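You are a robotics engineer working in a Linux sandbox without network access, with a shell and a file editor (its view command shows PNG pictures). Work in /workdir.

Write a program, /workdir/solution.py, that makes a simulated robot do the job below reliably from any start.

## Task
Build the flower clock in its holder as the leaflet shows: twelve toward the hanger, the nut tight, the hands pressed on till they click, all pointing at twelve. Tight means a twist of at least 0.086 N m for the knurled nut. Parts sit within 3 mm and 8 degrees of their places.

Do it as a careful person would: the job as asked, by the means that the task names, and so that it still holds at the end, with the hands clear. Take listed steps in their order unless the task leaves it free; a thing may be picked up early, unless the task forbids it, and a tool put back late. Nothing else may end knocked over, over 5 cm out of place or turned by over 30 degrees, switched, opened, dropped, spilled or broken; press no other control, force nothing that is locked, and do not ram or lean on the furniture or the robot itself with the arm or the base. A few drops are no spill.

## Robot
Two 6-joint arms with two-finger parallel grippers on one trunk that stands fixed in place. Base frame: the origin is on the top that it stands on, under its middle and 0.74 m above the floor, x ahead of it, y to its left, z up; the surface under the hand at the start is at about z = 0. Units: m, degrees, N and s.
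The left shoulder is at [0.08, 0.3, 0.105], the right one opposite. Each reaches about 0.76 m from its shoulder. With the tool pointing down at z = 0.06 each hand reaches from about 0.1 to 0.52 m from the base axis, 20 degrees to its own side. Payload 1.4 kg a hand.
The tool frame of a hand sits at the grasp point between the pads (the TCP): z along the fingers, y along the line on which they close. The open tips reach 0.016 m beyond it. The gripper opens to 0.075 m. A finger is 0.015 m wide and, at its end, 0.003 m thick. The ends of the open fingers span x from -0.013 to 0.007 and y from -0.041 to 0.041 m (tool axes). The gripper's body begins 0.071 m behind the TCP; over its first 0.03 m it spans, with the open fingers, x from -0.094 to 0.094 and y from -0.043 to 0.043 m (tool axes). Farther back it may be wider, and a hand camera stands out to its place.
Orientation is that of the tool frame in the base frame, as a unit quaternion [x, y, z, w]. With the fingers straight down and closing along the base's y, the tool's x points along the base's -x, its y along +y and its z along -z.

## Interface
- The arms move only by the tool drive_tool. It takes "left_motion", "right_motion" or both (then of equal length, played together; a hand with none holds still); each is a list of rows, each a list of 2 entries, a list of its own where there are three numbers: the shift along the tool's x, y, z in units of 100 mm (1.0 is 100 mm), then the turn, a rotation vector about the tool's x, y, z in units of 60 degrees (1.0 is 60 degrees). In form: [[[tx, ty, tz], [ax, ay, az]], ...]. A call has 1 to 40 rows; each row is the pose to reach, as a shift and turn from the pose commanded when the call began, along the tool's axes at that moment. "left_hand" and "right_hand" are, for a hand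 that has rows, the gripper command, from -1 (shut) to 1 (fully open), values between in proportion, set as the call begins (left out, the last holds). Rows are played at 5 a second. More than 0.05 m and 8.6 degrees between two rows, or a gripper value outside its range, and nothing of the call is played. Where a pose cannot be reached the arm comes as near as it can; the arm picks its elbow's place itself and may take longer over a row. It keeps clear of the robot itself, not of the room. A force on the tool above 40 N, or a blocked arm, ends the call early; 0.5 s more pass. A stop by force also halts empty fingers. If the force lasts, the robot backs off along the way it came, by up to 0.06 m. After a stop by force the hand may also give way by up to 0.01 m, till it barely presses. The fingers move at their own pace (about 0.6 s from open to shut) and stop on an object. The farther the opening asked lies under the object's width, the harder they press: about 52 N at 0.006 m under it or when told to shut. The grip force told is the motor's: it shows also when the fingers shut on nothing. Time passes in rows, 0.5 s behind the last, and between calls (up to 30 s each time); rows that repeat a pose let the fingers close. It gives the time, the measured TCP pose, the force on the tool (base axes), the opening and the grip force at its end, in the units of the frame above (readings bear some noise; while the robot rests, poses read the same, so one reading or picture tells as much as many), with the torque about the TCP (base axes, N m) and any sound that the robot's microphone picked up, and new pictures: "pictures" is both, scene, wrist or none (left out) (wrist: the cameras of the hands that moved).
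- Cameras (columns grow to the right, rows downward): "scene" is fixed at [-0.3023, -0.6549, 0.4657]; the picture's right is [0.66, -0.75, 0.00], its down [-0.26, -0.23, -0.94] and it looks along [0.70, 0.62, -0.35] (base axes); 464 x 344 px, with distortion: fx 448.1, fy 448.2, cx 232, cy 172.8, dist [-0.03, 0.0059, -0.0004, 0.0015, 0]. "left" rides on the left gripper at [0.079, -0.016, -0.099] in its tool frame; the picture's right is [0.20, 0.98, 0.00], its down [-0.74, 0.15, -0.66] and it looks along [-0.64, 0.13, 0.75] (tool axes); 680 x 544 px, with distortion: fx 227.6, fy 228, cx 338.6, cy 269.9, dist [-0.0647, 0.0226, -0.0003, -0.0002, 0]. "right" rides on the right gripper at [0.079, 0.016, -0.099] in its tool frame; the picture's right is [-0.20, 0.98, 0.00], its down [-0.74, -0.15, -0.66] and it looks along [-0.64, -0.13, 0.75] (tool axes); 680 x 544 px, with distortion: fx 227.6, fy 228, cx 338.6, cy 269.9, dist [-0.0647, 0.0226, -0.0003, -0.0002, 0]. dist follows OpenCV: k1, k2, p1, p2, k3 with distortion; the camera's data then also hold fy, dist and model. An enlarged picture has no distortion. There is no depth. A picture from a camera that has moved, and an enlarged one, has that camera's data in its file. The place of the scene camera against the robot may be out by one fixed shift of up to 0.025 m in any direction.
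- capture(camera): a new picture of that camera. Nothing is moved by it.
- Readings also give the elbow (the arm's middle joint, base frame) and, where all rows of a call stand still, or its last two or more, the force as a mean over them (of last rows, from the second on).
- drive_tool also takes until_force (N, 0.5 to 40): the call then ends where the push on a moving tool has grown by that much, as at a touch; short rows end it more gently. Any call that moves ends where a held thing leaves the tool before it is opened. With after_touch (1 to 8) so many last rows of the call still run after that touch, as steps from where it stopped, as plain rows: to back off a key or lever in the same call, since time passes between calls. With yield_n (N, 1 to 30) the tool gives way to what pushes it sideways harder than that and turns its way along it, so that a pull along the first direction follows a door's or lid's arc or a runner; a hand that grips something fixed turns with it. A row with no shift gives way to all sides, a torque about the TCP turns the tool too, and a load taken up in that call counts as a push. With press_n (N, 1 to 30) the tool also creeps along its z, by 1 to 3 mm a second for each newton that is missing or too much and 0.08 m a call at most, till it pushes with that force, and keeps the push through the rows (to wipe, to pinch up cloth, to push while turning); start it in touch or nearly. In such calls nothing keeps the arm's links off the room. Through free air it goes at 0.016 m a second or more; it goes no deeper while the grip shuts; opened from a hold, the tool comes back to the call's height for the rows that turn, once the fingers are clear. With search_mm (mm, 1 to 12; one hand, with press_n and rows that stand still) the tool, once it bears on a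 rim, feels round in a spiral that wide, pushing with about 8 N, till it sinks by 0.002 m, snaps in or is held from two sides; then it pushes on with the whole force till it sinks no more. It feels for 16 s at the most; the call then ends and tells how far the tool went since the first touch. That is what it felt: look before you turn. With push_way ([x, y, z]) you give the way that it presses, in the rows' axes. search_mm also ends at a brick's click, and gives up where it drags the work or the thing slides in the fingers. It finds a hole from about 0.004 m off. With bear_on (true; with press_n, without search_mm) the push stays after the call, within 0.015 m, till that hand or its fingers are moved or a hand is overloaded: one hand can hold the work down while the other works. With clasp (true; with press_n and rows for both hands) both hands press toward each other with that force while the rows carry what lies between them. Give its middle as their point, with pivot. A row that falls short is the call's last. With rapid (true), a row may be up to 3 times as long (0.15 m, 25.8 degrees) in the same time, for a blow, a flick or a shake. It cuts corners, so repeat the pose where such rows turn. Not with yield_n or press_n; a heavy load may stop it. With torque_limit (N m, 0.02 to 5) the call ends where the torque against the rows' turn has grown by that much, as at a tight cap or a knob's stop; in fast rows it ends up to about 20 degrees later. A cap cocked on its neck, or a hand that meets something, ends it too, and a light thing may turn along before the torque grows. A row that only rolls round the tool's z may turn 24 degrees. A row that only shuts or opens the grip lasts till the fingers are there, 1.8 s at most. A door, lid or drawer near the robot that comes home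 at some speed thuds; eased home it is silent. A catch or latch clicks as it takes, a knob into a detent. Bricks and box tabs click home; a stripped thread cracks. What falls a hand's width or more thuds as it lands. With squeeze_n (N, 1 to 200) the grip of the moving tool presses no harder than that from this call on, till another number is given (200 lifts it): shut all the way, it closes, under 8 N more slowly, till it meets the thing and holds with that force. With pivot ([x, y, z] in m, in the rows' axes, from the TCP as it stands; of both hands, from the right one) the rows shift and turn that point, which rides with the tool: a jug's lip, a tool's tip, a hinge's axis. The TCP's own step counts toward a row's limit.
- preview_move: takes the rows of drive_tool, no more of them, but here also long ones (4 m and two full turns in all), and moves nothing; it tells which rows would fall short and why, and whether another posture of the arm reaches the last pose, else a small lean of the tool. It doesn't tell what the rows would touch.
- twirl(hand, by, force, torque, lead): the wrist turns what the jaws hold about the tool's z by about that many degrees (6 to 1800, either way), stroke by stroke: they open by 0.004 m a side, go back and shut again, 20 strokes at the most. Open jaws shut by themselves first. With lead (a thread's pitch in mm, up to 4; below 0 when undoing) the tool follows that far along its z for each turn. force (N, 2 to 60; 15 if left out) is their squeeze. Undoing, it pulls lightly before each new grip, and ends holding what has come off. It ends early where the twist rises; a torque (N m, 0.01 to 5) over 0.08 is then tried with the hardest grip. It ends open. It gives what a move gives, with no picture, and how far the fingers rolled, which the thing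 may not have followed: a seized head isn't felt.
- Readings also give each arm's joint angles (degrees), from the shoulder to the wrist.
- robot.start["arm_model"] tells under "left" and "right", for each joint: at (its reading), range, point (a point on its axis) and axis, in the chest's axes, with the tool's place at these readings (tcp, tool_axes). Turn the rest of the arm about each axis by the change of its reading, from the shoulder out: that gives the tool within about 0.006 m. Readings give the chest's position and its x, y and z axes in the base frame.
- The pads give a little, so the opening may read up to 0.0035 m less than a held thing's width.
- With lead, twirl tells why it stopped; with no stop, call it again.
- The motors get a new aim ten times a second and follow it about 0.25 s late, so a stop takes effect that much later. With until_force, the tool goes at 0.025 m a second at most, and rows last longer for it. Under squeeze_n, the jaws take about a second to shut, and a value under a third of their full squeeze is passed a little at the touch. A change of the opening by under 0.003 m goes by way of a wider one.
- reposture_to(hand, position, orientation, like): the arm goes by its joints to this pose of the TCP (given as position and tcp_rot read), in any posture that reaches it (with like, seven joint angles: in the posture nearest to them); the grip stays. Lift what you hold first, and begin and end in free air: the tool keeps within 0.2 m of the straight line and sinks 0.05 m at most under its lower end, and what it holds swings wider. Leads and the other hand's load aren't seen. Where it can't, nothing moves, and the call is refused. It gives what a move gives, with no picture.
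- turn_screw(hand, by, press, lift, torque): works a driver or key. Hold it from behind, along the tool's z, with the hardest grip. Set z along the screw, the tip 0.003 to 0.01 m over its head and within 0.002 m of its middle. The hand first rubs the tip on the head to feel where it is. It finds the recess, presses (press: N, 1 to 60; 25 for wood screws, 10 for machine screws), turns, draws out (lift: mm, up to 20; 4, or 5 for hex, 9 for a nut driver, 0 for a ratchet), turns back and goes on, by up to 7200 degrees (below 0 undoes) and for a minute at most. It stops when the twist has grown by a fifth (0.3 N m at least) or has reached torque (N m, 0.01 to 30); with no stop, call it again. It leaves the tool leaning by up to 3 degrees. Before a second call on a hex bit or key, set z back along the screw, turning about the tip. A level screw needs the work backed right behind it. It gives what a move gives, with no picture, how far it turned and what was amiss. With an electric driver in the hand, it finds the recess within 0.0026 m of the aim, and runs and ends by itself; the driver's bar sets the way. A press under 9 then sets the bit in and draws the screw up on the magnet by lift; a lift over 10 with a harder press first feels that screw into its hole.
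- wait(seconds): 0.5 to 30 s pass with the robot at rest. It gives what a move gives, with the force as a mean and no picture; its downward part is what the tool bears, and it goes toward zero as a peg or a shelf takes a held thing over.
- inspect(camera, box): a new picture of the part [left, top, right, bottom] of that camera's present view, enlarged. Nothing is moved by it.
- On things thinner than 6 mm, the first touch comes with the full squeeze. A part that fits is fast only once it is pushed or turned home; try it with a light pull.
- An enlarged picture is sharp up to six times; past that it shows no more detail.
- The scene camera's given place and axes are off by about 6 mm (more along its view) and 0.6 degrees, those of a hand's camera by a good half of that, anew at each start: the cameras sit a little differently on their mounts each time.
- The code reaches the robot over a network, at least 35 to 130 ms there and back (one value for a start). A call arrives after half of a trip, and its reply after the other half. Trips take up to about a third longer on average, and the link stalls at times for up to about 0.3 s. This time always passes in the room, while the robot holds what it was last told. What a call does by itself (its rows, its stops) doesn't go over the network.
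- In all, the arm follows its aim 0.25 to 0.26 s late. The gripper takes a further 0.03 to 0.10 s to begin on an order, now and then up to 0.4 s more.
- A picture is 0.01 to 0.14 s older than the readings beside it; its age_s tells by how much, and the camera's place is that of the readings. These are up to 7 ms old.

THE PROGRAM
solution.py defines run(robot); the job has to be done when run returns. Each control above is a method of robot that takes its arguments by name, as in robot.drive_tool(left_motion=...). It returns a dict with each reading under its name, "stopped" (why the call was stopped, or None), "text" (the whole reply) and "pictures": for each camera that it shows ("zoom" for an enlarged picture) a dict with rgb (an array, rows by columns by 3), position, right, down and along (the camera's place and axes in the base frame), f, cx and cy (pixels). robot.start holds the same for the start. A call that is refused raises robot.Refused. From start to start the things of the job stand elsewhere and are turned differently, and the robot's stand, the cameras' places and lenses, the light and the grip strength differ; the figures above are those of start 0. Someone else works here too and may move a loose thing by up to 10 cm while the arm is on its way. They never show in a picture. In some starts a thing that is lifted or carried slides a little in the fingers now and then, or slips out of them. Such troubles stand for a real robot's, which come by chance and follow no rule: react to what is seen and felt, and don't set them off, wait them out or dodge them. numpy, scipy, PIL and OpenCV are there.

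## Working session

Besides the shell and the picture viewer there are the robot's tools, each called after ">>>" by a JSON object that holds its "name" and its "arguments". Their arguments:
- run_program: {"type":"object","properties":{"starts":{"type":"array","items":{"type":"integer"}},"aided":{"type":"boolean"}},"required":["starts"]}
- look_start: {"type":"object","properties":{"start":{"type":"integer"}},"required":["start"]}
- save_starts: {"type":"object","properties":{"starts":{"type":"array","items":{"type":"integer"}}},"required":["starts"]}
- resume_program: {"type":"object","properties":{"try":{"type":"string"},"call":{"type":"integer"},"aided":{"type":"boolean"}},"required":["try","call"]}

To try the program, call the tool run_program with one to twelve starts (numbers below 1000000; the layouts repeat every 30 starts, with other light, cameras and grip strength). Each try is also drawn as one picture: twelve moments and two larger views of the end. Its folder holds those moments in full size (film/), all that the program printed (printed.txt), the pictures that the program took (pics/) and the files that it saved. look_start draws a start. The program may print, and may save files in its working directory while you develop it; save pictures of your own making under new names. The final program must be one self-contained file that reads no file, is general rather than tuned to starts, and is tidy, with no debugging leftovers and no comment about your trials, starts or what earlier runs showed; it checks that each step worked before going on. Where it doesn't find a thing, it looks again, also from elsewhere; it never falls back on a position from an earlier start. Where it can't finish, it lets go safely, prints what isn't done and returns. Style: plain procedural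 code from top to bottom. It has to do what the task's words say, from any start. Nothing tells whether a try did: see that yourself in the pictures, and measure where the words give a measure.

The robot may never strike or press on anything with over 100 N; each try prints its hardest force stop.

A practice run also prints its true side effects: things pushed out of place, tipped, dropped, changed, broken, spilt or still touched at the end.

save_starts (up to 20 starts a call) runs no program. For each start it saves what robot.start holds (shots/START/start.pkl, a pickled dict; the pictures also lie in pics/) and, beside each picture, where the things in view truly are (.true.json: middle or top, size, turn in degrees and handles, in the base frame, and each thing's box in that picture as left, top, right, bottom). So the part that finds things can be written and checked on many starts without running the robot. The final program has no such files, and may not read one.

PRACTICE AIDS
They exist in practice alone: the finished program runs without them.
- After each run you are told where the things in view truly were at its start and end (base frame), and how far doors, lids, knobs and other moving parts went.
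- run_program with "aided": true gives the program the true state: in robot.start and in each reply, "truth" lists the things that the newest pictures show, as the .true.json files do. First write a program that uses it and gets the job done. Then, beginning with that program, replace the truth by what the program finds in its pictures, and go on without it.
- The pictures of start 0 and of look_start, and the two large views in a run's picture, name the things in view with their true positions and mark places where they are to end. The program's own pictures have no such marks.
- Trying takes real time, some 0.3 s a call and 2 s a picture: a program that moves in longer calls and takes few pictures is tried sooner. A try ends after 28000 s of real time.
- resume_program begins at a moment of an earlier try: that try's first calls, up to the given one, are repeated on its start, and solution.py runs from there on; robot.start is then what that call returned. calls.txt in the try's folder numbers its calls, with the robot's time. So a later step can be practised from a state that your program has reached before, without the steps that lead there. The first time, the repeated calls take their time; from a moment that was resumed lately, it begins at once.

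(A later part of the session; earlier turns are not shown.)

```bash
cd /workdir && cat src/c_vision.py
```

```text
# ---------------------------------------------------------------- pictures

def call(control, **arguments):
    reply = getattr(W["robot"], control)(**arguments)
    if "left_position" in reply:
        W["read"] = reply
    W["heard"] += " ".join(line for line in reply["text"].splitlines() if line.startswith("heard"))
    return reply


def nominal_mount(hand):
    """The hand camera in the tool's frame, as built."""
    s = SIDE[hand]
    along = np.array([-0.6432, 0.1328 * s, 0.7541])
    along /= np.linalg.norm(along)
    right = np.array([0.2025 * s, 0.9793, 0])
    right -= along * (right @ along)
    right /= np.linalg.norm(right)
    return pose((0.079, -0.0163 * s, -0.0987), np.c_[right, np.cross(along, right), along])


def camera_pose(hand):
    return tool_pose(hand) @ W["mount"][hand]


def project(lens, P):
    """Pixels of points that are given in the camera's frame."""
    z = np.maximum(P[..., 2], 1e-3)
    x, y = P[..., 0] / z, P[..., 1] / z
    if "dist" in lens:
        k1, k2, p1, p2 = lens["dist"][:4]
        r2 = np.minimum(x * x + y * y, 5)
        k = 1 + k1 * r2 + k2 * r2 * r2
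        x, y = x * k + 2 * p1 * x * y + p2 * (r2 + 2 * x * x), y * k + p1 * (r2 + 2 * y * y) + 2 * p2 * x * y
    return np.stack([lens["cx"] + lens["f"] * x, lens["cy"] + lens.get("fy", lens["f"]) * y], -1)


def prepared(hand, picture):
    picture = dict(picture, hand=hand, zoom=picture["f"] / W["lens"][hand]["f"])
    picture["image"] = cv2.GaussianBlur(picture["rgb"].astype(np.float32), (0, 0), 0.7)
    return picture


def wide_picture(hand):
    fade(hand, 0.02)
    return prepared(hand, call("capture", camera=hand)["pictures"][hand])


def close_picture(hand, point, span):
    """An enlarged picture that is about span metres wide at a point."""
    fade(hand, 0.02)
    lens = W["lens"][hand]
    P = apply(inv(camera_pose(hand)), point)
    size = np.array(lens["rgb"].shape[1::-1])
    half = np.clip(span * lens["f"] / max(P[2], 0.02), 114, 500) / 2 * np.array([1, 0.8])
    middle = np.clip(project(lens, P), half, size - half - 1)
    box = [int(v) for v in (*(middle - half), *(middle + half))]
    return prepared(hand, call("inspect", camera=hand, box=box)["pictures"]["zoom"])


def blueness(rgb):
    return 300 * (rgb[..., 2] - rgb[..., 0]) / (rgb.sum(-1) + 20)


def sample(image, pixels):
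    flat = pixels.reshape(-1, pixels.shape[-2], 2).astype(np.float32)
    values = np.concatenate([cv2.remap(image, part, None, cv2.INTER_LINEAR, borderMode=cv2.BORDER_REPLICATE)
                             for part in np.array_split(flat, len(flat) // 30000 + 1)])
    return values.reshape(pixels.shape[:-1] + image.shape[2:])


def in_frame(picture, pixels, margin=4):
    height, width = picture["rgb"].shape[:2]
    u, v = pixels[..., 0], pixels[..., 1]
    return (u > margin) & (u < width - margin) & (v > margin) & (v < height - margin)


def crosses(solid, eye, points, margin):
    """Which of the rays from the points to the eye run through a convex solid."""
    depth = points @ solid[:, :3].T + solid[:, 3] - margin
    rate = eye @ solid[:, :3].T + solid[:, 3] - margin - depth
    t = -depth / np.where(np.abs(rate) < 1e-12, 1e-12, rate)
    return np.where(rate < 0, t, 0).max(1).clip(0) < np.where(rate >= 0, t, 1).min(1).clip(None, 1)


def hidden(hand, points, own=None, eye=None):
    """Which points are hidden from a hand's camera by the arms or by the things known.

    With eye, the camera is taken to be there, clear of its own gripper.
    """
    sides = list(SIDE) if eye is None else [OTHER[hand]]
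    eye = camera_pose(hand)[:3, 3] if eye is None else eye
    pieces = []
    for side in sides:
        T, grown = tool_pose(side), 0.7 * MM if side == hand else 2 * MM
        pieces += [(T, solid, grown) for solid in ([PALM_SOLID] if side == hand else PALM_SOLIDS)]
        pieces += [(T @ pose((0, s * opening(side) / 2, 0)), solid, grown) for s in (1, -1) for solid in FINGER_SOLIDS[s]]
    for name in W["things"]:
        T = thing_pose(name)
        pieces += [(T, solid, -0.4 * MM if name == own else 0.3 * MM) for solid in SOLIDS[name]]
    out = np.zeros(len(points), bool)
    for T, solid, grown in pieces:
        back = inv(T)
        out |= crosses(solid, apply(back, eye), apply(back, points), grown)
    rays = points - eye
    for ball in np.vstack(link_balls(OTHER[hand], read_joints(OTHER[hand]))):
        nearest = rays * np.clip(rays @ (ball[:3] - eye) / (rays * rays).sum(1), 0, 1)[:, None]
        out |= np.linalg.norm(eye + nearest - ball[:3], axis=1) < ball[3]
    return out


# ---------------------------------------------------------------- matching outlines

def outline_pixels(picture, T, edges):
    """Pixels and outward normals of an outline, and how far each point moves along its normal as T varies."""
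    points = edges[:, :3]
    pixels = project(picture, apply(T, points))
    along = project(picture, apply(T, points + 1e-5 * edges[:, 3:6])) - pixels
    normals = np.c_[-along[:, 1], along[:, 0]] / (np.linalg.norm(along, axis=1, keepdims=True) + 1e-12)
    slide = np.stack([((project(picture, apply(T, points + 1e-5 * e)) - pixels) * normals).sum(1) / 1e-5 for e in np.eye(3)], 1)
    return pixels, normals, np.hstack([slide, np.cross(points, slide)])


def contrast(inner, outer, bluer):
    """How much two colours look like the two sides of an edge."""
    plain = np.linalg.norm(inner - outer, axis=-1) * 130 / (np.maximum(inner, outer).mean(-1) + 40)
    return np.where(bluer == 0, plain, bluer * (blueness(inner) - blueness(outer)))


def nearest_edges(picture, pixels, normals, bluer, reach):
    """For each point, how far along its normal the best edge within reach lies, and its strength."""
    steps = np.arange(-np.ceil(reach.max()) - 1.5, np.ceil(reach.max()) + 1.6, 0.5)
    line_up = pixels[:, None] + steps[:, None] * normals[:, None]
    across = np.c_[normals[:, 1], -normals[:, 0]][:, None]
    colours = sum(sample(picture["image"], line_up + k * across) for k in (-1.2, 0, 1.2)) / 3
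    strength = contrast(colours[:, :-4], colours[:, 4:], bluer[:, None])
    sharp = np.linalg.norm(colours[:, :-4] - colours[:, 4:], axis=-1)
    steps, rows = steps[2:-2], np.arange(len(pixels))
    peaks = (strength >= np.roll(strength, 1, 1)) & (strength >= np.roll(strength, -1, 1))
    peaks[:, [0, -1]] = False
    ratio = steps / reach[:, None]
    worth = np.where(peaks & (np.abs(ratio) <= 1), np.sqrt(strength.clip(0)) * np.exp(-0.7 * ratio ** 2), 0)
    best = worth.argmax(1)
    found = np.where(worth[rows, best] > 0, strength[rows, best], 0)
    best = np.where(np.abs(np.arange(len(steps)) - best[:, None]) <= 2, sharp, 0).argmax(1).clip(1, len(steps) - 2)
    a, b, c = (sharp[rows, best + k] for k in (-1, 0, 1))
    return steps[best] + 0.25 * np.clip((a - c) / np.minimum(a - 2 * b + c, -1e-6), -2, 2), found


def best_shift(picture, T, edges, C):
    """Slides an outline over the picture as far as its uncertainty allows; gives the likeliest change of pose."""
    pixels, normals, _ = outline_pixels(picture, T, edges)
    middle = edges[:, :3].mean(0)
    G = np.stack([(project(picture, apply(T @ to_pose(1e-5 * e), middle)) - project(picture, apply(T, middle))) / 1e-5
                  for e in np.eye(6)], 1)
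    S = G @ C @ G.T + 0.3 * np.eye(2)
    reach = np.minimum(3.5 * np.sqrt(np.diag(S)), 150)
    step = max(1.0, reach.max() / 22)
    grid = np.stack(np.meshgrid(*[np.arange(-np.ceil(r / step), np.ceil(r / step) + 1) * step for r in reach]), -1).reshape(-1, 2)
    image = picture["image"] if step < 1.5 else cv2.GaussianBlur(picture["image"], (0, 0), step / 2)
    at, gap = pixels + grid[:, None], max(1.5, step) * normals
    across = np.c_[gap[:, 1], -gap[:, 0]]
    score = contrast(sample(image, at - gap), sample(image, at + gap), edges[:, 6])
    score -= contrast(sample(image, at - across), sample(image, at + across), 0) * (edges[:, 6] == 0)
    score = np.tanh(score / 20).mean(1) - 0.006 * ((grid @ np.linalg.inv(S)) * grid).sum(1)
    return C @ G.T @ np.linalg.solve(S, grid[score.argmax()])


def match(picture, T, C, edges_at, noise):
    """Fits an outline's pose near T, whose covariance is C.

    Gives the change of pose, the information gained, and the share of the outline that was found.
    """
    scale = picture["zoom"] ** 0.6
    edges = edges_at(T)
    if len(edges) < 10:
        return np.zeros(6), np.zeros((6, 6)), 0.0
    change = best_shift(picture, T, edges, C)
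    prior = np.linalg.inv(C + 1e-14 * np.eye(6))
    J = outline_pixels(picture, T, edges)[2]
    wide = np.percentile(np.sqrt(((J @ C) * J).sum(1)), 80)
    for k, reach in enumerate(np.geomspace(np.clip(wide, 2.5 * scale, 16), 1.3 * scale, 7 if wide > 4 * scale else 4)):
        if k in (0, 2):
            edges = edges_at(T @ to_pose(change))
            if len(edges) < 10:
                return np.zeros(6), np.zeros((6, 6)), 0.0
        pixels, normals, J = outline_pixels(picture, T @ to_pose(change), edges)
        offset, strength = nearest_edges(picture, pixels, normals, edges[:, 6], np.full(len(edges), reach))
        trust = np.clip((strength - 3) / 10, 0, 1) / (noise * scale) ** 2
        step = np.zeros(6)
        for _ in range(5):
            miss = offset - J @ step
            weight = trust / (1 + (miss / (0.45 * reach)) ** 2) ** 2
            information = J.T @ (J * weight[:, None])
            step = np.linalg.solve(information + prior, J.T @ (weight * offset) - prior @ change)
        change = to_vector(to_pose(change) @ to_pose(step))
    ahead = 1.5 * np.c_[normals[:, 1], -normals[:, 0]]
    at = (pixels + offset[:, None] * normals)[None]
    lengthwise = contrast(sample(picture["image"], at - ahead), sample(picture["image"], at + ahead), 0)[0]
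    return change, information, np.mean((np.abs(offset - J @ step) < 0.7 * scale) & (strength > np.maximum(5, 2.5 * lengthwise)))


def visible_outline(picture, name, T):
    """The part of a thing's outline that shows in a picture when the thing is at T in the camera's frame."""
    edges = outline(name, inv(T)[:3, 3])
    P = apply(T, edges[:, :3])
    edges = edges[in_frame(picture, project(picture, P), 6) & (P[:, 2] > 0.03) & (np.hypot(P[:, 0], P[:, 1]) < 1.7 * P[:, 2])]
    return edges[~hidden(picture["hand"], apply(thing_pose(name), edges[:, :3]), name)]


def sighting(picture, name):
    """The share of a thing's outline that is found near where it is expected, and what the filter can learn from it."""
    hand = picture["hand"]
    T, H = relative(hand, name)
    C = H @ W["P"] @ H.T
    change, information, share = match(picture, inv(W["mount"][hand]) @ T, C,
                                       lambda at: visible_outline(picture, name, at), 0.8)
    surprise = change @ np.linalg.solve(C + 1e-14 * np.eye(6), change)
    return share * (surprise < 50), (H, change, information)


def see(picture, name, least=0.5, slack=None):
    """Looks for a thing where it is expected, or shifted by about slack; tells whether it was found."""
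    before, best = W["P"], (-1, None, None)
    for k in (0,) if slack is None else (0, 0.35, 1):
        W["P"] = before.copy()
        if k:
            doubt(name, k * slack)
        share, lesson = sighting(picture, name)
        if share > best[0] + 0.08:
            best = share, lesson, W["P"]
        if share > 0.85:
            break
    share, lesson, W["P"] = best if best[0] >= least else (0, None, before)
    if lesson:
        learn(*lesson)
    return lesson is not None


def read_dial(picture):
    """Turns the dial, as it is known, to where its marks show; tells whether the yellow twelve was among them."""
    angles = np.arange(360)
    points = apply(thing_pose(DIAL), np.stack([ring_points(r, HEIGHT[DIAL], 360) for r in np.linspace(0.046, 0.054, 7)]))
    pixels = project(picture, apply(inv(camera_pose(picture["hand"])), points))
    shown = (in_frame(picture, pixels) & ~hidden(picture["hand"], points.reshape(-1, 3), DIAL).reshape(7, -1)).all(0)
    if shown.sum() < 90:
        return False
    colours = sample(picture["image"], pixels)
    light = colours.mean(-1)
    light = np.clip((light - np.median(light[:, shown])) / 60, 0, 1) * shown
    yellow = np.clip(colours[..., :2].min(-1) - 1.25 * colours[..., 2] - 15, 0, None).mean(0) * shown
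    apart = np.abs(wrap(angles[:, None] - angles - 0.5))
    spots = (apart < 2) @ light[2:5].mean(0) - ((apart > 3) & (apart < 7)) @ light.mean(0)
    dots = sum(np.roll(spots, -30 * hour) for hour in range(12) if hour % 3)
    twelve = (apart < 10) @ yellow + 0.1 * np.clip(10 - apart, 0, None) @ yellow
    found = twelve.max() > 40
    near = apart[twelve.argmax()] < 14 if found else apart[0] < 40
    turn = wrap(np.where(near, dots, -99).argmax())
    if abs(turn) > 1 and (found or dots[turn] > 4):
        hand_over(DIAL, W["things"][DIAL]["on"])
        W["things"][DIAL]["origin"] = W["things"][DIAL]["origin"] @ pose(R=rz(turn))
        doubt(DIAL, spread(0.2, 0, 0.3, 1))
    return found


def find_mount(hand, picture):
    """Corrects the camera's place on the gripper by the outline of the open fingers."""
    edges, C = finger_outline(hand, FULL_OPENING), W["mount_doubt"][hand]
    for depth in (0,) if W["mounted"][hand] else (0, -6, 6, -12, 12):
        T = pose((0, 0, depth * MM)) @ inv(W["mount"][hand])
        change, information, share = match(picture, T, C, lambda at: edges, 0.6)
        if share > 0.85:
            W["mount"][hand] = inv(T @ to_pose(change))
            W["mount_doubt"][hand] = np.linalg.inv(np.linalg.inv(C) + information)
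            W["mounted"][hand] = True
            return


def start_cameras():
    W["lens"] = {hand: W["robot"].start["pictures"][hand] for hand in SIDE}
    W["mount"] = {hand: nominal_mount(hand) for hand in SIDE}
    W["mounted"] = {hand: False for hand in SIDE}
    W["mount_doubt"] = {}
    sigma = np.r_[2.5 * MM, 2.5 * MM, 4.5 * MM, [0.25 * DEG] * 3]
    for hand, T in W["mount"].items():
        A = np.stack([to_vector(T @ to_pose(1e-5 * e) @ inv(T)) / 1e-5 for e in np.eye(6)], 1)
        W["mount_doubt"][hand] = A @ np.diag(sigma ** 2) @ A.T


# ---------------------------------------------------------------- finding the boards and the holder

SEARCH_BAND = {"dial board": (0.12, 0.64), "holder": (-0.2, 0.3), "hands board": (-0.52, 0.04)}  # along y


def frame_points(half_x, half_y, z, n):
    return slab_outline((half_x, half_y, z), z, (0, 0, 1), n)[:, :3]


def fixture_pattern(name):
    """Points about a fixture, each with whether it is painted (1) or bare wood (-1)."""
    if name == "holder":
        rings = [(frame_points(0.054, 0.054, PLATE[2], 6), 1), (frame_points(0.08, 0.08, 0, 6), -0.7),
                 (frame_points(0.018, 0.018, CASE[2], 3), 1), (frame_points(0.038, 0.038, 0.036, 4), -1)]
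    else:
        rings = [(frame_points(BOARD[0] - 0.014, BOARD[1] - 0.014, BOARD[2], 8), 1),
                 (frame_points(0.05, 0.06, BOARD[2], 3), 1), (frame_points(BOARD[0] + 0.014, BOARD[1] + 0.014, 0, 8), -1)]
    return np.vstack([p for p, _ in rings]), np.concatenate([np.full(len(p), float(v)) for p, v in rings])


def gripper_mask(picture):
    """True where the picture shows the hand's own gripper."""
    hand = picture["hand"]
    mask = np.zeros(picture["rgb"].shape[:2], np.uint8)
    pieces = [c * [1, s, 1] + [0, s * opening(hand) / 2, 0] for c in FINGER_PIECES for s in (1, -1)]
    pieces.append(box_corners((-0.085, -0.055, -0.13), (0.008, 0.055, -0.058)))
    lens = {key: picture[key] for key in ("f", "cx", "cy")}
    for corners in pieces:
        P = apply(inv(W["mount"][hand]), corners)
        cv2.fillConvexPoly(mask, cv2.convexHull(project(lens, P).astype(np.int32)), 1)
    return cv2.dilate(mask, np.ones((7, 7), np.uint8)) > 0


def paint_map(picture):
    """1 where the picture is bluer than the table's wood, -1 on wood, 0 where the gripper is."""
    blue = cv2.GaussianBlur(blueness(picture["image"]), (0, 0), 1.5)
    free = ~gripper_mask(picture)
    wood = np.percentile(blue[:len(blue) // 2][free[:len(blue) // 2]], 25)
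    return (np.clip((blue - wood - 42) / 15, -1, 1) * free).astype(np.float32)


def fixture_guesses(picture, name):
    """The likeliest places of a fixture in a wide picture, best first."""
    points, kinds = fixture_pattern(name)
    paint, back = paint_map(picture), inv(camera_pose(picture["hand"]))
    places = np.array([[x, y, 0] for x in np.arange(0.16, 0.52, 0.01) for y in np.arange(*SEARCH_BAND[name], 0.01)])
    guesses = []
    for yaw in np.arange(-16, 17, 8) if name == "holder" else np.arange(-48, 49, 6):
        P = apply(back, places[:, None] + points @ rz(yaw).T)
        pixels = project(picture, P)
        score = (sample(paint, pixels) * (in_frame(picture, pixels) & (P[..., 2] > 0.03))) @ kinds / np.abs(kinds).sum()
        guesses += [(score[i], pose(places[i], rz(yaw))) for i in np.argsort(-score)[:8]]
    kept = []
    for score, T in sorted(guesses, key=lambda g: -g[0]):
        if score > 0.3 and all(np.linalg.norm(T[:3, 3] - K[:3, 3]) > 0.025 for K in kept):
            kept.append(T)
    return kept[:3]


def peg_pose(name):
    return pose(np.array(PARTS[name][5]) * MM)


def find_fixture(picture, name):
    """Searches a wide picture for a fixture, and expects what belongs on it to be there."""
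    before = W["x"].copy(), W["P"].copy(), dict(W["things"])
    for T in fixture_guesses(picture, name):
        suppose(name, None, T, spread(10, 0.05, 0.02, 4))
        if name == "holder" and "movement" not in W["things"]:
            suppose("movement", name, np.eye(4), spread(0.4, 0.15, 0.1, 0.7))
        for part in PARTS:
            if PARTS[part][4] == name and name not in before[2]:
                suppose(part, name, peg_pose(part), spread(0.7, 0.1, 0.3, 1.5))
        if see(picture, name, 0.6):
            return True
        W["x"], W["P"], W["things"] = before[0].copy(), before[1].copy(), dict(before[2])
    return False


# ---------------------------------------------------------------- finding loose parts

def ground(points):
    """The height of what a part would lie on at these places."""
    height = np.zeros(points.shape[:-1])
    for name, size in (("dial board", BOARD), ("hands board", BOARD), ("holder", PLATE), ("holder", BLOCK), ("movement", CASE)):
        if name in W["things"]:
            height[(np.abs(apply(inv(thing_pose(name)), points)[..., :2]) < size[:2]).all(-1)] = size[2]
    for name in (SPACER, DIAL):
        if W["things"].get(name, {}).get("on") in FIXTURES:
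            middle = thing_pose(name)[:3, 3]
            height[np.linalg.norm((points - middle)[..., :2], axis=-1) < RADIUS[name]] = middle[2] + HEIGHT[name]
    return height


def leaflet_gap(points):
    """About how far points stay from the leaflet, which leans back behind the holder."""
    x, y = thing_pose("holder")[:2, 3] if "holder" in W["things"] else (0.3, 0.05)
    ahead = (x + 0.135 + 0.42 * points[..., 2] - points[..., 0]) * 0.92
    return np.maximum.reduce([ahead, np.abs(points[..., 1] - y) - 0.34, points[..., 2] - 0.27])


def shape_guesses(picture, name, middle, reach, cell, height=None):
    """Poses near a place at which the picture, as seen from straight above, has edges like a part's; best first."""
    steps = np.arange(-reach, reach, cell)
    places = np.stack(np.meshgrid(middle[0] + steps, middle[1] + steps, 0), -1)[:, :, 0]
    places[..., 2] = ground(places) if height is None else height
    P = apply(inv(camera_pose(picture["hand"])), places + [0, 0, POINTER_TOP if name in POINTER else HEIGHT[name]])
    pixels = project(picture, P)
    shown = in_frame(picture, pixels) & (np.hypot(P[..., 0], P[..., 1]) < 1.7 * P[..., 2]) & (leaflet_gap(places) > -0.015)
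    shown &= sample(gripper_mask(picture).astype(np.float32), pixels) == 0
    view = cv2.GaussianBlur(np.log(sample(picture["image"], pixels) + 30), (0, 0), 0.8)
    down, across = np.gradient(view, axis=(0, 1))
    slope = across + 1j * down
    grain = (slope ** 2).sum(-1) / ((np.abs(slope) ** 2).sum(-1) + 0.05 ** 2) * shown
    edges = outline(name, np.array([1e-3, 0, 1]))
    half = int(np.hypot(edges[:, 0], edges[:, 1]).max() / cell) + 2
    scores, yaws = [], [0] if is_round(name) or name == DIAL else np.arange(0, 360, 6)
    for yaw in yaws:
        column, row = ((edges[:, :3] @ rz(yaw).T)[:, :2] / cell + half).round().astype(int).T
        kernel = np.zeros((2 * half + 1, 2 * half + 1), complex)
        np.add.at(kernel, (row, column), -((edges[:, 3:6] @ rz(yaw).T) @ [1, 1j, 0]) ** 2 / len(edges))
        scores.append(sum(cv2.filter2D(part(grain).astype(np.float32), -1, part(kernel), borderType=cv2.BORDER_CONSTANT)
                          for part in (np.real, np.imag)))
    score, turn = np.max(scores, 0) * shown, np.argmax(scores, 0)
    peaks = np.argwhere((score > 0.2) & (score == cv2.dilate(score, np.ones((15, 15), np.uint8))))
    return [pose(places[i, j], rz(yaws[turn[i, j]])) for i, j in sorted(peaks, key=lambda peak: -score[tuple(peak)])[:12]]


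def explained(hand, name, T):
    """Whether what shows at a guessed pose is something else that is known."""
    pegs = [apply(thing_pose(row[4]), peg_pose(part)[:3, 3] * [1, 1, z]) for part, row in PARTS.items()
            if row[4] in W["things"] for z in (0.4, 1)]
    eye = camera_pose(hand)[:3, 3]
    ray = (T[:3, 3] - eye) / np.linalg.norm(T[:3, 3] - eye)
    return (min(np.linalg.norm(np.cross(p - eye, ray)) for p in [*pegs, seat_pose(NUT)[:3, 3]]) < 6 * MM
            or hidden(hand, apply(T, SURFACE[name] + [0, 0, 2 * MM])).mean() > 0.45)


def find_near(hand, name, place, on=None):
    """Looks closely for a part that lies about at a place, loose or with its hole over a pin of another thing."""
    size = np.ptp(SURFACE[name], axis=0).max()
    picture = close_picture(hand, place, size + 0.08)
    for T in shape_guesses(picture, name, place, size + 0.015, 0.6 * MM, place[2] if on else None)[:2]:
        if not on or np.linalg.norm(T[:3, 3] - place) < 5 * MM:
            suppose(name, on, inv(frame(on)) @ T, spread(2, 1.5, 4, 0.1 if is_round(name) else 4))
            if see(picture, name, 0.7):
                return True
            del W["things"][name]
    return False


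def find_loose(picture, name):
    """Searches a wide picture for a part that lies about."""
    hand = picture["hand"]
    guesses = [T for T in shape_guesses(picture, name, camera_pose(hand)[:2, 3], 0.36, 1.4 * MM) if not explained(hand, name, T)]
    return any(find_near(hand, name, T[:3, 3]) for T in guesses[:3])


def in_view(picture, point):
    P = apply(inv(camera_pose(picture["hand"])), point)
    return 0.05 < P[2] and np.linalg.norm(P) < 0.35 and in_frame(picture, project(picture, P), 20)
```

```bash
cd /workdir && cat src/d_motion.py src/e_plan.py
```

```text
# ---------------------------------------------------------------- moving the arms

SHOULDER = 1
SHOULDER_STIFFNESS = 1.4  # N m for a degree
SMALLEST_STEP = np.array([0.1, 0.2, 0.2, 0.12, 0.1, 0.15])  # what a sticking joint can be moved by


def start_arms():
    W["command"] = {hand: read_joints(hand) for hand in SIDE}
    W["drag"] = {hand: np.array([0.4, 1.0, 0.55, 0.7, 0.7, 0.85]) for hand in SIDE}


def grip_command(width):
    return float(np.clip(2 * width / FULL_OPENING - 1, -1, 1))


def as_rows(hand, path):
    back = inv(forward(hand, W["command"][hand]))
    steps = [to_vector(back @ forward(hand, q)) for q in path]
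    return {hand + "_motion": [[(v[:3] * 10).tolist(), (v[3:] / DEG / 60).tolist()] for v in steps]}


def held_by(hand):
    return next((name for name, thing in W["things"].items() if thing["on"] == hand), None)


def holds(hand, name):
    """Whether the fingers stand as far apart as the part is wide."""
    return abs(opening(hand) - (0 if name == DIAL else 2 * RADIUS[name] - MM)) < 3.5 * MM


def lose(name, why):
    W["last place"][name] = thing_pose(name)[:3, 3]
    del W["things"][name]
    raise Mishap(f"the {name} {why}")


def play(hand, path, width=None, **options):
    """Commands joint angles row by row; gives why the robot stopped early, or None."""
    if width is not None:
        options[hand + "_hand"] = grip_command(width)
    for first in range(0, len(path), 40):
        piece = path[first:first + 40]
        reply = call("drive_tool", **as_rows(hand, piece), **options)
        W["command"][hand] = np.array(piece[-1], float)
        stopped = reply["stopped"] or ("out of reach" if "out of reach" in reply["text"] else None)
        if stopped or "press_n" in options:
            regain(hand)
        load = held_by(hand)
        if load and (not holds(hand, load) or "left the tool" in str(stopped)):
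            lose(load, "slipped out of the fingers")
        if stopped:
            return stopped
    return None


def allowed(hand, corners):
    """Whether the robot itself sees nothing against a way."""
    rows = in_rows(hand, corners, 0.04, 10)
    rows = [rows[i] for i in np.unique(np.linspace(0, len(rows) - 1, 40).round().astype(int))]
    try:
        return "fall short" not in call("preview_move", **as_rows(hand, rows))["text"]
    except W["robot"].Refused:
        return False


def in_rows(hand, corners, step=0.03, turn=7.0):
    """Rows along straight lines in joint space, from the present command through the corners."""
    rows, q = [], W["command"][hand]
    for corner in corners:
        corner = np.clip(corner, LOW + 0.3, HIGH - 0.3)
        poses = [forward(hand, q + (corner - q) * t) for t in np.linspace(0, 1, 7)]
        hops = np.array([to_vector(inv(a) @ b) for a, b in zip(poses, poses[1:])])
        n = 6 * max(np.linalg.norm(hops[:, :3], axis=1).max() / step, np.linalg.norm(hops[:, 3:], axis=1).max() / DEG / turn)
        n = int(np.ceil(max(n, np.abs(corner - q).max() / 10, 1)))
        rows += [q + (corner - q) * (k + 1) / n for k in range(n)]
        q = corner
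    return rows


def stand(hand, rows=1, **options):
    return play(hand, [W["command"][hand]] * rows, **options)


def set_opening(hand, width, squeeze=200):
    stand(hand, 4 if squeeze == 200 else 7, width=width, squeeze_n=squeeze)


def regain(hand):
    """Sets the robot's command to where the arm is, so that both it and this program know it."""
    q = np.clip(read_joints(hand), LOW + 0.5, HIGH - 0.5)
    T = forward(hand, q)
    try:
        call("reposture_to", hand=hand, position=T[:3, 3].tolist(),
             orientation=Rotation.from_matrix(T[:3, :3]).as_quat().tolist(), like=np.insert(q, 2, 0).tolist())
    except W["robot"].Refused:
        if np.abs(W["command"][hand] - q).max() < 3:
            return
    W["command"][hand] = q


def glide(hand, corners, step=0.01, turn=None, **options):
    """Moves through joint readings, each joint's command running ahead by as much as its friction holds it back."""
    q, drag = read_joints(hand), W["drag"][hand]
    path = []
    for corner in corners:
        way = corner - q
        lead = np.where(np.abs(way) > SMALLEST_STEP, np.sign(way) * drag, 0)
        path += [q + lead] * (not path) + [corner + lead]
        q = corner
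    start = in_rows(hand, path[:1])
    before, W["command"][hand] = W["command"][hand], start[-1]
    rows = start + in_rows(hand, path[1:], step, turn or min(7.0, 400 * step))
    W["command"][hand] = before
    stopped = play(hand, rows + rows[-1:], **options)
    lag = (W["command"][hand] - read_joints(hand)) * np.sign(way)
    if not stopped:
        drag += 0.25 * np.where(np.abs(way) > 1, np.clip(lag, 0.2, 1.6) - drag, 0)
    return stopped


def needed_joints(hand, T):
    q = joints_for(hand, T)
    if joint_room(q) < -3:
        raise Unfinished(f"the {hand} arm can't reach where it has to go")
    return np.clip(q, LOW + 1, HIGH - 1)


def move(hand, T, step=0.008, **options):
    """A straight move of the tool to a true pose."""
    here = tool_pose(hand)
    way = to_vector(inv(here) @ T)
    n = int(max(np.linalg.norm(way[:3]) / 0.025, np.linalg.norm(way[3:]) / DEG / 12)) + 1
    corners = [joints_for(hand, here @ to_pose(way * (k + 1) / n)) for k in range(n - 1)]
    return glide(hand, [q for q in corners if joint_room(q) > 0] + [needed_joints(hand, T)], step, **options)


def point_jacobian(hand, q, point):
    """How a point on the tool shifts, and the tool turns, for one degree of each joint."""
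    T = forward(hand, q)
    columns = []
    for e in np.eye(6):
        moved = forward(hand, q + 0.01 * e)
        columns.append(np.r_[apply(moved, point) - apply(T, point), to_vector(moved @ inv(T))[3:]] / 0.01)
    return np.stack(columns, 1)


def fine_joints(hand, point):
    """The three joints that place a point best: the shoulder and the wrist while the tool points down."""
    if tool_pose(hand)[2, 2] < -0.5:
        return [SHOULDER, 3, 4]
    J = point_jacobian(hand, read_joints(hand), point)[:3]
    return max(([0, 2, 3], [0, 2, 4], [0, 3, 4], [2, 3, 4]), key=lambda joints: np.linalg.svd(J[:, joints])[1][-1])


def trim(hand, point, goal, across=0.3 * MM, up=1.0 * MM, tries=14):
    """Brings a point of the tool to a goal with a few joints, while friction holds the others still.

    The shoulder sticks hardest, so its smallest steps are made with short pulses.
    """
    joints, drag = fine_joints(hand, point), W["drag"][hand]
    pulse = 1.8 * drag[SHOULDER]
    for attempt in range(tries + 1):
        q = read_joints(hand)
        miss = goal - apply(tool_pose(hand, q), point)
        level, centred = abs(miss[2]) < up, np.hypot(miss[0], miss[1]) < across
        if level and centred or attempt == tries or np.linalg.norm(miss) > 0.025:
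            return level and centred
        J = point_jacobian(hand, q, point)[:3]
        used = [j for j in joints if j != SHOULDER or not level]
        rows = slice(0, len(used))
        way = np.zeros(6)
        way[used] = np.linalg.lstsq(J[rows][:, used], miss[rows], rcond=None)[0]
        way = np.clip(way, -3, 3)
        moving = np.abs(way) * np.linalg.norm(J, axis=0) > 0.5 * across
        ahead = (W["command"][hand] - q) * np.sign(way)
        lead = np.maximum(0.75 * drag + 0.9 * np.abs(way), np.minimum(ahead, 2 * drag) + 0.6 * np.abs(way) + 0.02)
        command = q + np.where(moving, np.sign(way) * lead, 0)
        if moving[SHOULDER] and abs(way[SHOULDER]) < 0.6:
            command[SHOULDER] = q[SHOULDER]
            kick = command + np.eye(6)[SHOULDER] * np.sign(way[SHOULDER]) * (pulse + 1.2 * abs(way[SHOULDER]))
            play(hand, np.clip([kick, command], LOW + 0.3, HIGH - 0.3))
            gone = (read_joints(hand) - q)[SHOULDER] / way[SHOULDER]
            pulse = np.clip(pulse + (0.17 if gone < 0.3 else -0.2 if gone > 1.5 else 0), 1, 3.2)
        else:
            play(hand, in_rows(hand, [command]))


def ease(hand):
    """Takes the strain off the joints without moving them."""
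    play(hand, in_rows(hand, [read_joints(hand)]))


def sink(hand, point, height, push=3.0):
    """Lowers a point of the tool to a height with the shoulder alone; False if it is held up before that."""
    drag, command = W["drag"][hand][SHOULDER], read_joints(hand)
    for _ in range(12):
        q = read_joints(hand)
        rate = -point_jacobian(hand, q, point)[2, SHOULDER]
        left = (apply(tool_pose(hand, q), point)[2] - height) / rate
        if left * rate < 0.4 * MM:
            return True
        ahead = W["command"][hand][SHOULDER] - q[SHOULDER]
        most = drag + 0.3 + push * rate / DEG / SHOULDER_STIFFNESS
        if ahead > most - 0.05:
            return False
        command[SHOULDER] = q[SHOULDER] + min(max(ahead, 0.8 * drag) + max(0.7 * left, 0.15), most)
        if play(hand, in_rows(hand, [command], 0.006)):
            return False
    return False


def wiggle(hand, point, size):
    """Leads a point of the tool round a widening spiral, while the shoulder keeps its push."""
    q = read_joints(hand)
    joints = [j for j in fine_joints(hand, point) if j != SHOULDER]
    steps = np.linalg.inv(point_jacobian(hand, q, point)[:len(joints), joints])[:, :2]
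    q[SHOULDER] = W["command"][hand][SHOULDER]
    rows = np.tile(q, (25, 1))
    for k, a in enumerate(np.arange(24) * 45 + 20):
        out, onward = (steps @ rz(a)[:2, :2]).T
        rows[k, joints] += size * (k + 1) / 24 * out + 0.85 * W["drag"][hand][joints] * np.sign(onward)
    play(hand, np.clip(rows, LOW + 0.3, HIGH - 0.3))


def above(hand, T, rise):
    """The joint readings from which the shoulder alone lowers the tool by rise to a pose."""
    q = needed_joints(hand, T)
    q[SHOULDER] += rise / point_jacobian(hand, q, np.zeros(3))[2, SHOULDER]
    return q


# ---------------------------------------------------------------- keeping clear

def surface_points(name):
    """Points spread over a thing, for keeping clear of it."""
    if name == "holder":
        return np.vstack([frame_points(*BLOCK, 8), frame_points(*BLOCK[:2], 0.028, 4), frame_points(*PLATE, 12)])
    if name == "movement":
        return np.vstack([frame_points(*CASE, 5), [[0, 0, z] for z in (0.065, 0.075, 0.085, SHAFT_TIP)]])
    if name in FIXTURES:
        pegs = [(np.array(row[5]) * MM, 0.012 if row[5][2] > 30 else 0.004) for row in PARTS.values() if row[4] == name]
        return np.vstack([frame_points(*BOARD, 22)] + [ring_points(r, z, 6, p[:2]) for p, r in pegs for z in (p[2] / 2 + 0.005, p[2] + 0.004)])
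    if name == HANGER:
        return frame_points(0.033, 0.015, HEIGHT[name], 5) + [0.019, 0, 0]
    if name == DIAL:
        return np.vstack([ring_points(r, HEIGHT[name], n) for r, n in ((0.06, 36), (0.045, 24), (0.028, 14))])
    pointer = [[x, 0, POINTER_TOP] for x in np.linspace(0.01, POINTER[name][-1, 0], 6)] if name in POINTER else []
    return np.array([*ring_points(RADIUS[name], HEIGHT[name], 12), *pointer])


SURFACE = {name: surface_points(name) for name in (*FIXTURES, *PARTS)}


def posture(hand, heading, distance, turn, height=0.16):
    """Joint angles with the tool down; the heading and the hand's turn count toward the robot's middle."""
    s = -SIDE[hand]
    place = arm_base(hand) * [1, 1, 0] + rz(s * heading) @ [distance, 0, height]
    return inverse(hand, pose(place, downward(s * (heading + turn))))


def parked(hand):
    return posture(hand, -50, 0.2, 0, 0.2)


def surroundings(hand, skip=(), alone=False):
    """Balls for all that an arm must keep clear of; if alone, the other arm is taken to be parked."""
    other = OTHER[hand]
    q = parked(other) if alone else read_joints(other)
    T = tool_pose(other, q)
    found = [balls([[-0.3 * z, 0, z] for z in np.arange(0.02, 0.5, 0.05)], 0.07),
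             np.vstack(link_balls(other, q)) + [0, 0, 0, 0.02], balls(apply(T, finger_corners(opening(other))), 0.02),
             balls(apply(T, [[-0.05, 0, -0.09], [-0.044, 0, -0.15], [0.01, 0, -0.1], [0.06, 0, -0.105]]), 0.07)]
    for name, thing in W["things"].items():
        if name not in skip and thing["on"] != hand:
            found.append(balls(apply(thing_pose(name), SURFACE[name]), 0))
    return np.vstack(found)


def gap_to(solids, points, radii):
    return min(((points @ s[:, :3].T + s[:, 3]).max(1) - radii).min() for s in solids)


def gap_to_room(points, radii=0.0):
    """How far points stay from the table with its boards, and from the leaflet."""
    return (points[:, 2] - BOARD[2] - radii).min(), (leaflet_gap(points) - radii).min()


def clearance(hand, q, width, around, T=None):
    """The least gaps around the fingers and around the rest of the arm."""
    T = tool_pose(hand, q) if T is None else T
    upper, lower = link_balls(hand, q)
    local, radii = apply(inv(T), around[:, :3]), around[:, 3]
    fingers = min(gap_to(FINGER_SOLIDS[s], local - [0, s * width / 2, 0], radii) for s in (1, -1))
    fingers = min(fingers, gap_to_room(apply(T, finger_corners(width)))[1])
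    links = np.vstack([upper[3:], lower])
    own = np.linalg.norm(upper[:, :3] - apply(T, W["mount"][hand][:3, 3]), axis=1).min() - 0.068
    body = min(gap_to(PALM_SOLIDS, local, radii), gap_to(PALM_SOLIDS[:2], apply(inv(T), upper[:, :3]), upper[:, 3]), own,
               (np.linalg.norm(links[:, None, :3] - around[:, :3], axis=2) - links[:, 3:] - radii).min(),
               *gap_to_room(apply(T, np.vstack(PALM))), *gap_to_room(links[:, :3], links[:, 3]))
    return fingers, body


def comfort(hand, poses, width, around, margin=0.0):
    """Below 0 where the tool can't take these poses; 1 and more where there is room to spare."""
    least = 2.0
    for T in poses:
        if joint_room(inverse(hand, T)) < -6:
            return -9.0
    for T in poses:
        q = joints_for(hand, T)
        if joint_room(q) < -2:
            return -9.0
        fingers, body = clearance(hand, q, width, around, T)
        least = min(least, (joint_room(q) - 1) / 5, (fingers - margin - MM) / (4 * MM), (body - margin - 3 * MM) / (12 * MM))
        if least < 0:
            break
    return least


def way_lack(hand, corners, around):
    """By how much a way in joint space comes nearer to things than it should; near its ends it has to."""
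    gaps, places, load = [], [], held_by(hand)
    inside = inv(tool_pose(hand)) @ thing_pose(load) if load else None
    for a, b in zip(corners, corners[1:]):
        for q in np.linspace(a, b, int(np.abs(b - a).max() / 2) + 2):
            T = tool_pose(hand, q)
            gap = min(*clearance(hand, q, opening(hand), around, T), apply(T, finger_corners(opening(hand)))[:, 2].min() - BOARD[2])
            if load:
                gap = min(gap, gap_to(SOLIDS[load], apply(inv(T @ inside), around[:, :3]), around[:, 3]),
                          *gap_to_room(apply(T @ inside, SURFACE[load])))
            gaps.append(gap)
            places.append(T[:3, 3])
    gone = np.r_[0, np.cumsum(np.linalg.norm(np.diff(places, axis=0), axis=1))]
    wanted = np.minimum(np.minimum(gaps[0] + 0.1 * gone, gaps[-1] + 0.1 * (gone[-1] - gone)) - 3 * MM, 0.02)
    return max((wanted - gaps).max(), 0)


def raised(hand, q, height):
    """The posture that the shoulder and the elbow alone lift to about this height."""
    q = np.array(q, float)
    while forward(hand, q)[2, 3] < height and q[2] > LOW[2] + 8:
        near = np.linalg.norm((forward(hand, q)[:3, 3] - arm_base(hand))[:2]) < 0.3
        q += [0, -0.3, -1, 1, 0, 0] if near and q[3] < HIGH[3] - 4 else [0, -1, 0, 0, 0, 0]
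    return q


def ways_to(hand, start, goal):
    """Ways in joint space, the plainest first."""
    yield [start, goal]
    heights = (0.07, 0.11, 0.15, 0.2, 0.26)
    for height in heights:
        yield [start, raised(hand, start, height), raised(hand, goal, height), goal]
    for height in heights[2:]:
        a, b = raised(hand, start, height), raised(hand, goal, height)
        for share in (0.5, 0, 1):
            yield [start, a, np.r_[a[0] + share * (b[0] - a[0]), 0, 85, 50, (a[4:] + b[4:]) / 2], b, goal]
        yield [start, a, np.r_[a[0], 0, 85, 50, a[4:]], np.r_[b[0], 0, 85, 50, b[4:]], b, goal]


def travel(hand, goal, width=None):
    """Goes to joint readings by the plainest way that keeps clear of everything."""
    for _ in range(2):
        regain(hand)
        start, around = read_joints(hand), surroundings(hand)
        options = []
        for way in ways_to(hand, start, goal):
            corners = [b for a, b in zip(way, way[1:]) if np.abs(b - a).max() > 0.3] or [goal]
            lack = way_lack(hand, way, around)
            if lack < 0.01 and allowed(hand, corners):
                options.append((lack, len(options), corners))
                if lack == 0:
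                    break
        if not options:
            raise Unfinished(f"the {hand} arm has no clear way")
        if not glide(hand, min(options)[2], 0.03, width=width):
            return
    raise Unfinished(f"the {hand} arm was stopped on its way")


# ---------------------------------------------------------------- choosing grips

# How far the finger tips reach below a part
DIP = {HANGER: 1.3, GASKET: 0.7, SPACER: -2.0, WASHER: 1.0, NUT: -1.5,
       "hour hand": -0.7, "minute hand": -1.0, "second hand": -1.0}
PINCH_RADIUS = 0.04  # how near the finger tips come to the dial's middle
DIAL_RELEASE = 0.073  # the height at which the dial is let go


def top_grip(name, yaw, lean):
    """The tool in a part's frame as it grips the part from above."""
    R = downward(yaw, lean)
    inward = min(5.2, 1.3 / max(np.tan(abs(lean) * DEG), 1e-3))
    lowest = R @ [np.copysign(5.2 * MM, lean + 0.01), 0, TIP + 0.5 * MM]
    balance = [4 * MM if name == HANGER else 0, 0, 0]
    return pose(balance - lowest - rz(yaw) @ [np.copysign(inward * MM, lean + 0.01), 0, DIP[name] * MM], R)


def side_grip(flip, aside, yaw, tilt):
    """The tool in the dial's frame as it pinches the rim, coming in along the heading yaw.

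    Where the tool is tilted, the pinch lifts the near side of the dial about the far edge of its stand.
    """
    R = rz(yaw) @ ry(90 + tilt) @ rz(90 * flip)
    middle = [0, 0, HEIGHT[DIAL] / 2 + 0.012 * np.tan(tilt * DEG)]
    return pose(middle + R @ [aside, 0, -TIP - np.sqrt(PINCH_RADIUS ** 2 - aside ** 2)], R)


def pinch_opening(tilt):
    return 0.02 + 0.144 * np.tan(tilt * DEG)


def seat_pose(name, yaw=0.0, height=None):
    return thing_pose("movement") @ pose((0, 0, SEAT[name] if height is None else height), rz(yaw))


def placing_comfort(hand, name, grip, yaw, around):
    poses = [seat_pose(name, yaw, z) @ grip for z in (SEAT[name] + 3 * MM, SHAFT_TIP + 0.01)]
    width = 0.01 if name == DIAL else 2 * RADIUS[name] + 0.008
    return comfort(hand, poses, width, around)


def facing_cost(hand, T):
    """Turning the wrist far from its middle costs a little."""
    q = inverse(hand, T)
    return 9.0 if q is None else (q[5] / 110) ** 2


def best_placing(hand, name, grip):
    """The worth, the comfort and the part's heading for the best way to put it on with this grip."""
    around = surroundings(hand, ["movement", *[n for n in PARTS if W["things"].get(n, {}).get("on") == "movement"]], True)
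    options = []
    for yaw in np.arange(-180, 180, 15) if is_round(name) else [0]:
        room = placing_comfort(hand, name, grip, yaw, around)
        options.append((min(room, 1.2) - 0.3 * facing_cost(hand, seat_pose(name, yaw) @ grip), room, yaw))
    return max(options)


def choose_top_grip(name, T, to_clock=True):
    """The hand and the grip, from above, with which a part that lies at T is best taken up and to the clock."""
    width = 2 * RADIUS[name] + 0.014
    options = []
    for hand in SIDE:
        around = surroundings(hand, [name], True)
        around = around[(np.linalg.norm(around[:, :2] - T[:2, 3], axis=1) > 0.006) | (around[:, 3] > 0)]
        for lean in (10, 5, 15, 0, 20, 25, 30, 35, 40, 45, -10):
            if options and max(options)[0] > 1.2 - abs(lean - 10) / 50:
                continue
            picks = []
            for yaw in np.arange(-180, 180, 15) if is_round(name) else (0, -12, 12) if name in POINTER else (0, 180):
                grip = top_grip(name, yaw, lean)
                room = comfort(hand, [T @ grip, lifted(T @ grip, 0.03)], width, around)
                if room > 0:
                    picks.append((min(room, 1.2) - 0.3 * facing_cost(hand, T @ grip) - (0 if is_round(name) else abs(yaw) / 100), yaw))
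            for worth, yaw in sorted(picks, reverse=True)[:1 if is_round(name) else 3]:
                grip = top_grip(name, yaw, lean)
                placing, room, _ = best_placing(hand, name, grip) if to_clock else (2, 2, 0)
                if room > 0:
                    options.append((min(worth, placing) - abs(lean - 10) / 50, hand, yaw, lean))
    return max(options, default=None)


def free_spot(hand, name, grip):
    """A place on the table where this hand can put a part down, and from where it can be taken to the clock."""
    around, options = surroundings(hand, [], True), []
    for back in (0.115, 0.15, 0):
        for aside in np.arange(-0.2, 0.21, 0.04):
            spot = thing_pose("holder")[:3, 3] * [1, 1, 0] + [-back, aside, 0]
            for yaw in range(-180, 180, 30) if is_round(name) else (0, -30, 30, -60, 60):
                T = pose(spot, rz(yaw))
                if not ground(apply(T, SURFACE[name] * 1.6)).any():
                    room = comfort(hand, [lifted(T @ grip, z) for z in (2 * MM, 0.03)], 2 * RADIUS[name] + 0.014, around)
                    if room > 0.3:
                        options.append((np.hypot(back, aside), T))
                        break
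    return next((T for _, T in sorted(options, key=lambda o: o[0]) if choose_top_grip(name, T)), None)


def side_grips(hand, pinch, ends, width, around):
    """For each heading, the worth and the tilt of the best pinch with which the tool can take its poses."""
    best = {}
    for yaw in range(-180, 180, 6):
        for tilt in (0, 3, 6, 9, 12, 15):
            if best.get(yaw, [-9])[0] < 1 - tilt / 25:
                room = comfort(hand, ends(side_grip(*pinch, yaw, tilt)), width(tilt), around)
                if room > 0:
                    best[yaw] = max(best.get(yaw, (-9, 0)), (min(room, 1.0) - tilt / 25, tilt))
    return best


def dial_placings(hand, pinch):
    name = DIAL
    low, high = seat_pose(name, 0, DIAL_RELEASE), seat_pose(name, 0, SHAFT_TIP + 0.015)
    return side_grips(hand, pinch, lambda grip: [low @ grip, low @ grip @ pose((0, 0, -0.03)), high @ grip],
                      lambda tilt: 0.01, surroundings(hand, [name, SPACER], True))


def choose_side_grip():
    """The hand and the pinches with which the dial is best taken and put, twelve ahead if that can be."""
    T = thing_pose(DIAL)
    options = []
    for aside in (0, 0.025, -0.025):
        for hand in SIDE:
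            for pinch in ((1, aside), (-1, aside)):
                picks = side_grips(hand, pinch, lambda grip: [T @ grip, T @ grip @ pose((0, 0, -0.04)), lifted(T @ grip, 0.02)],
                                   pinch_opening, surroundings(hand, [DIAL], True))
                for b, (put, put_tilt) in dial_placings(hand, pinch).items() if picks else ():
                    options += [(min(pick, put) + (pick + put) / 10 - 0.2 * (a != b) - abs(wrap(b - a)) / 500,
                                 hand, (*pinch, a, tilt), (*pinch, b, put_tilt)) for a, (pick, tilt) in picks.items()]
        if options and max(options)[0] > 0.85:
            break
    return max(options, default=None)


def watching_joints(hand, point, nearest=0.18, alone=False):
    """Where a hand's camera has a good view of a place, past the other arm; None if there is no such pose."""
    around = surroundings(hand, [], alone)
    wanted = point + np.vstack([ring_points(0.055, 0.003, 12), [[0, 0, 0.003]] * 4])
    options = []
    for distance in nearest + np.array([0, 0.04, 0.09]):
        for heading in range(-180, 180, 15):
            for steep in (48, 60, 72):
                eye, R = point - distance * (rz(heading) @ ry(steep))[:, 0], downward(heading, 76 - steep)
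                T = pose(eye - R @ W["mount"][hand][:3, 3], R)
                room = comfort(hand, [T], FULL_OPENING, around, 0.015)
                if room > 0:
                    unseen = 0 if alone else hidden(hand, wanted, eye=eye).mean()
                    options.append((min(room, 1) - 3 * unseen - 4 * (distance - nearest) + steep / 200, T))
        if any(worth > 1.1 for worth, _ in options):
            break
    return needed_joints(hand, max(options, key=lambda o: o[0])[1]) if options else None
```

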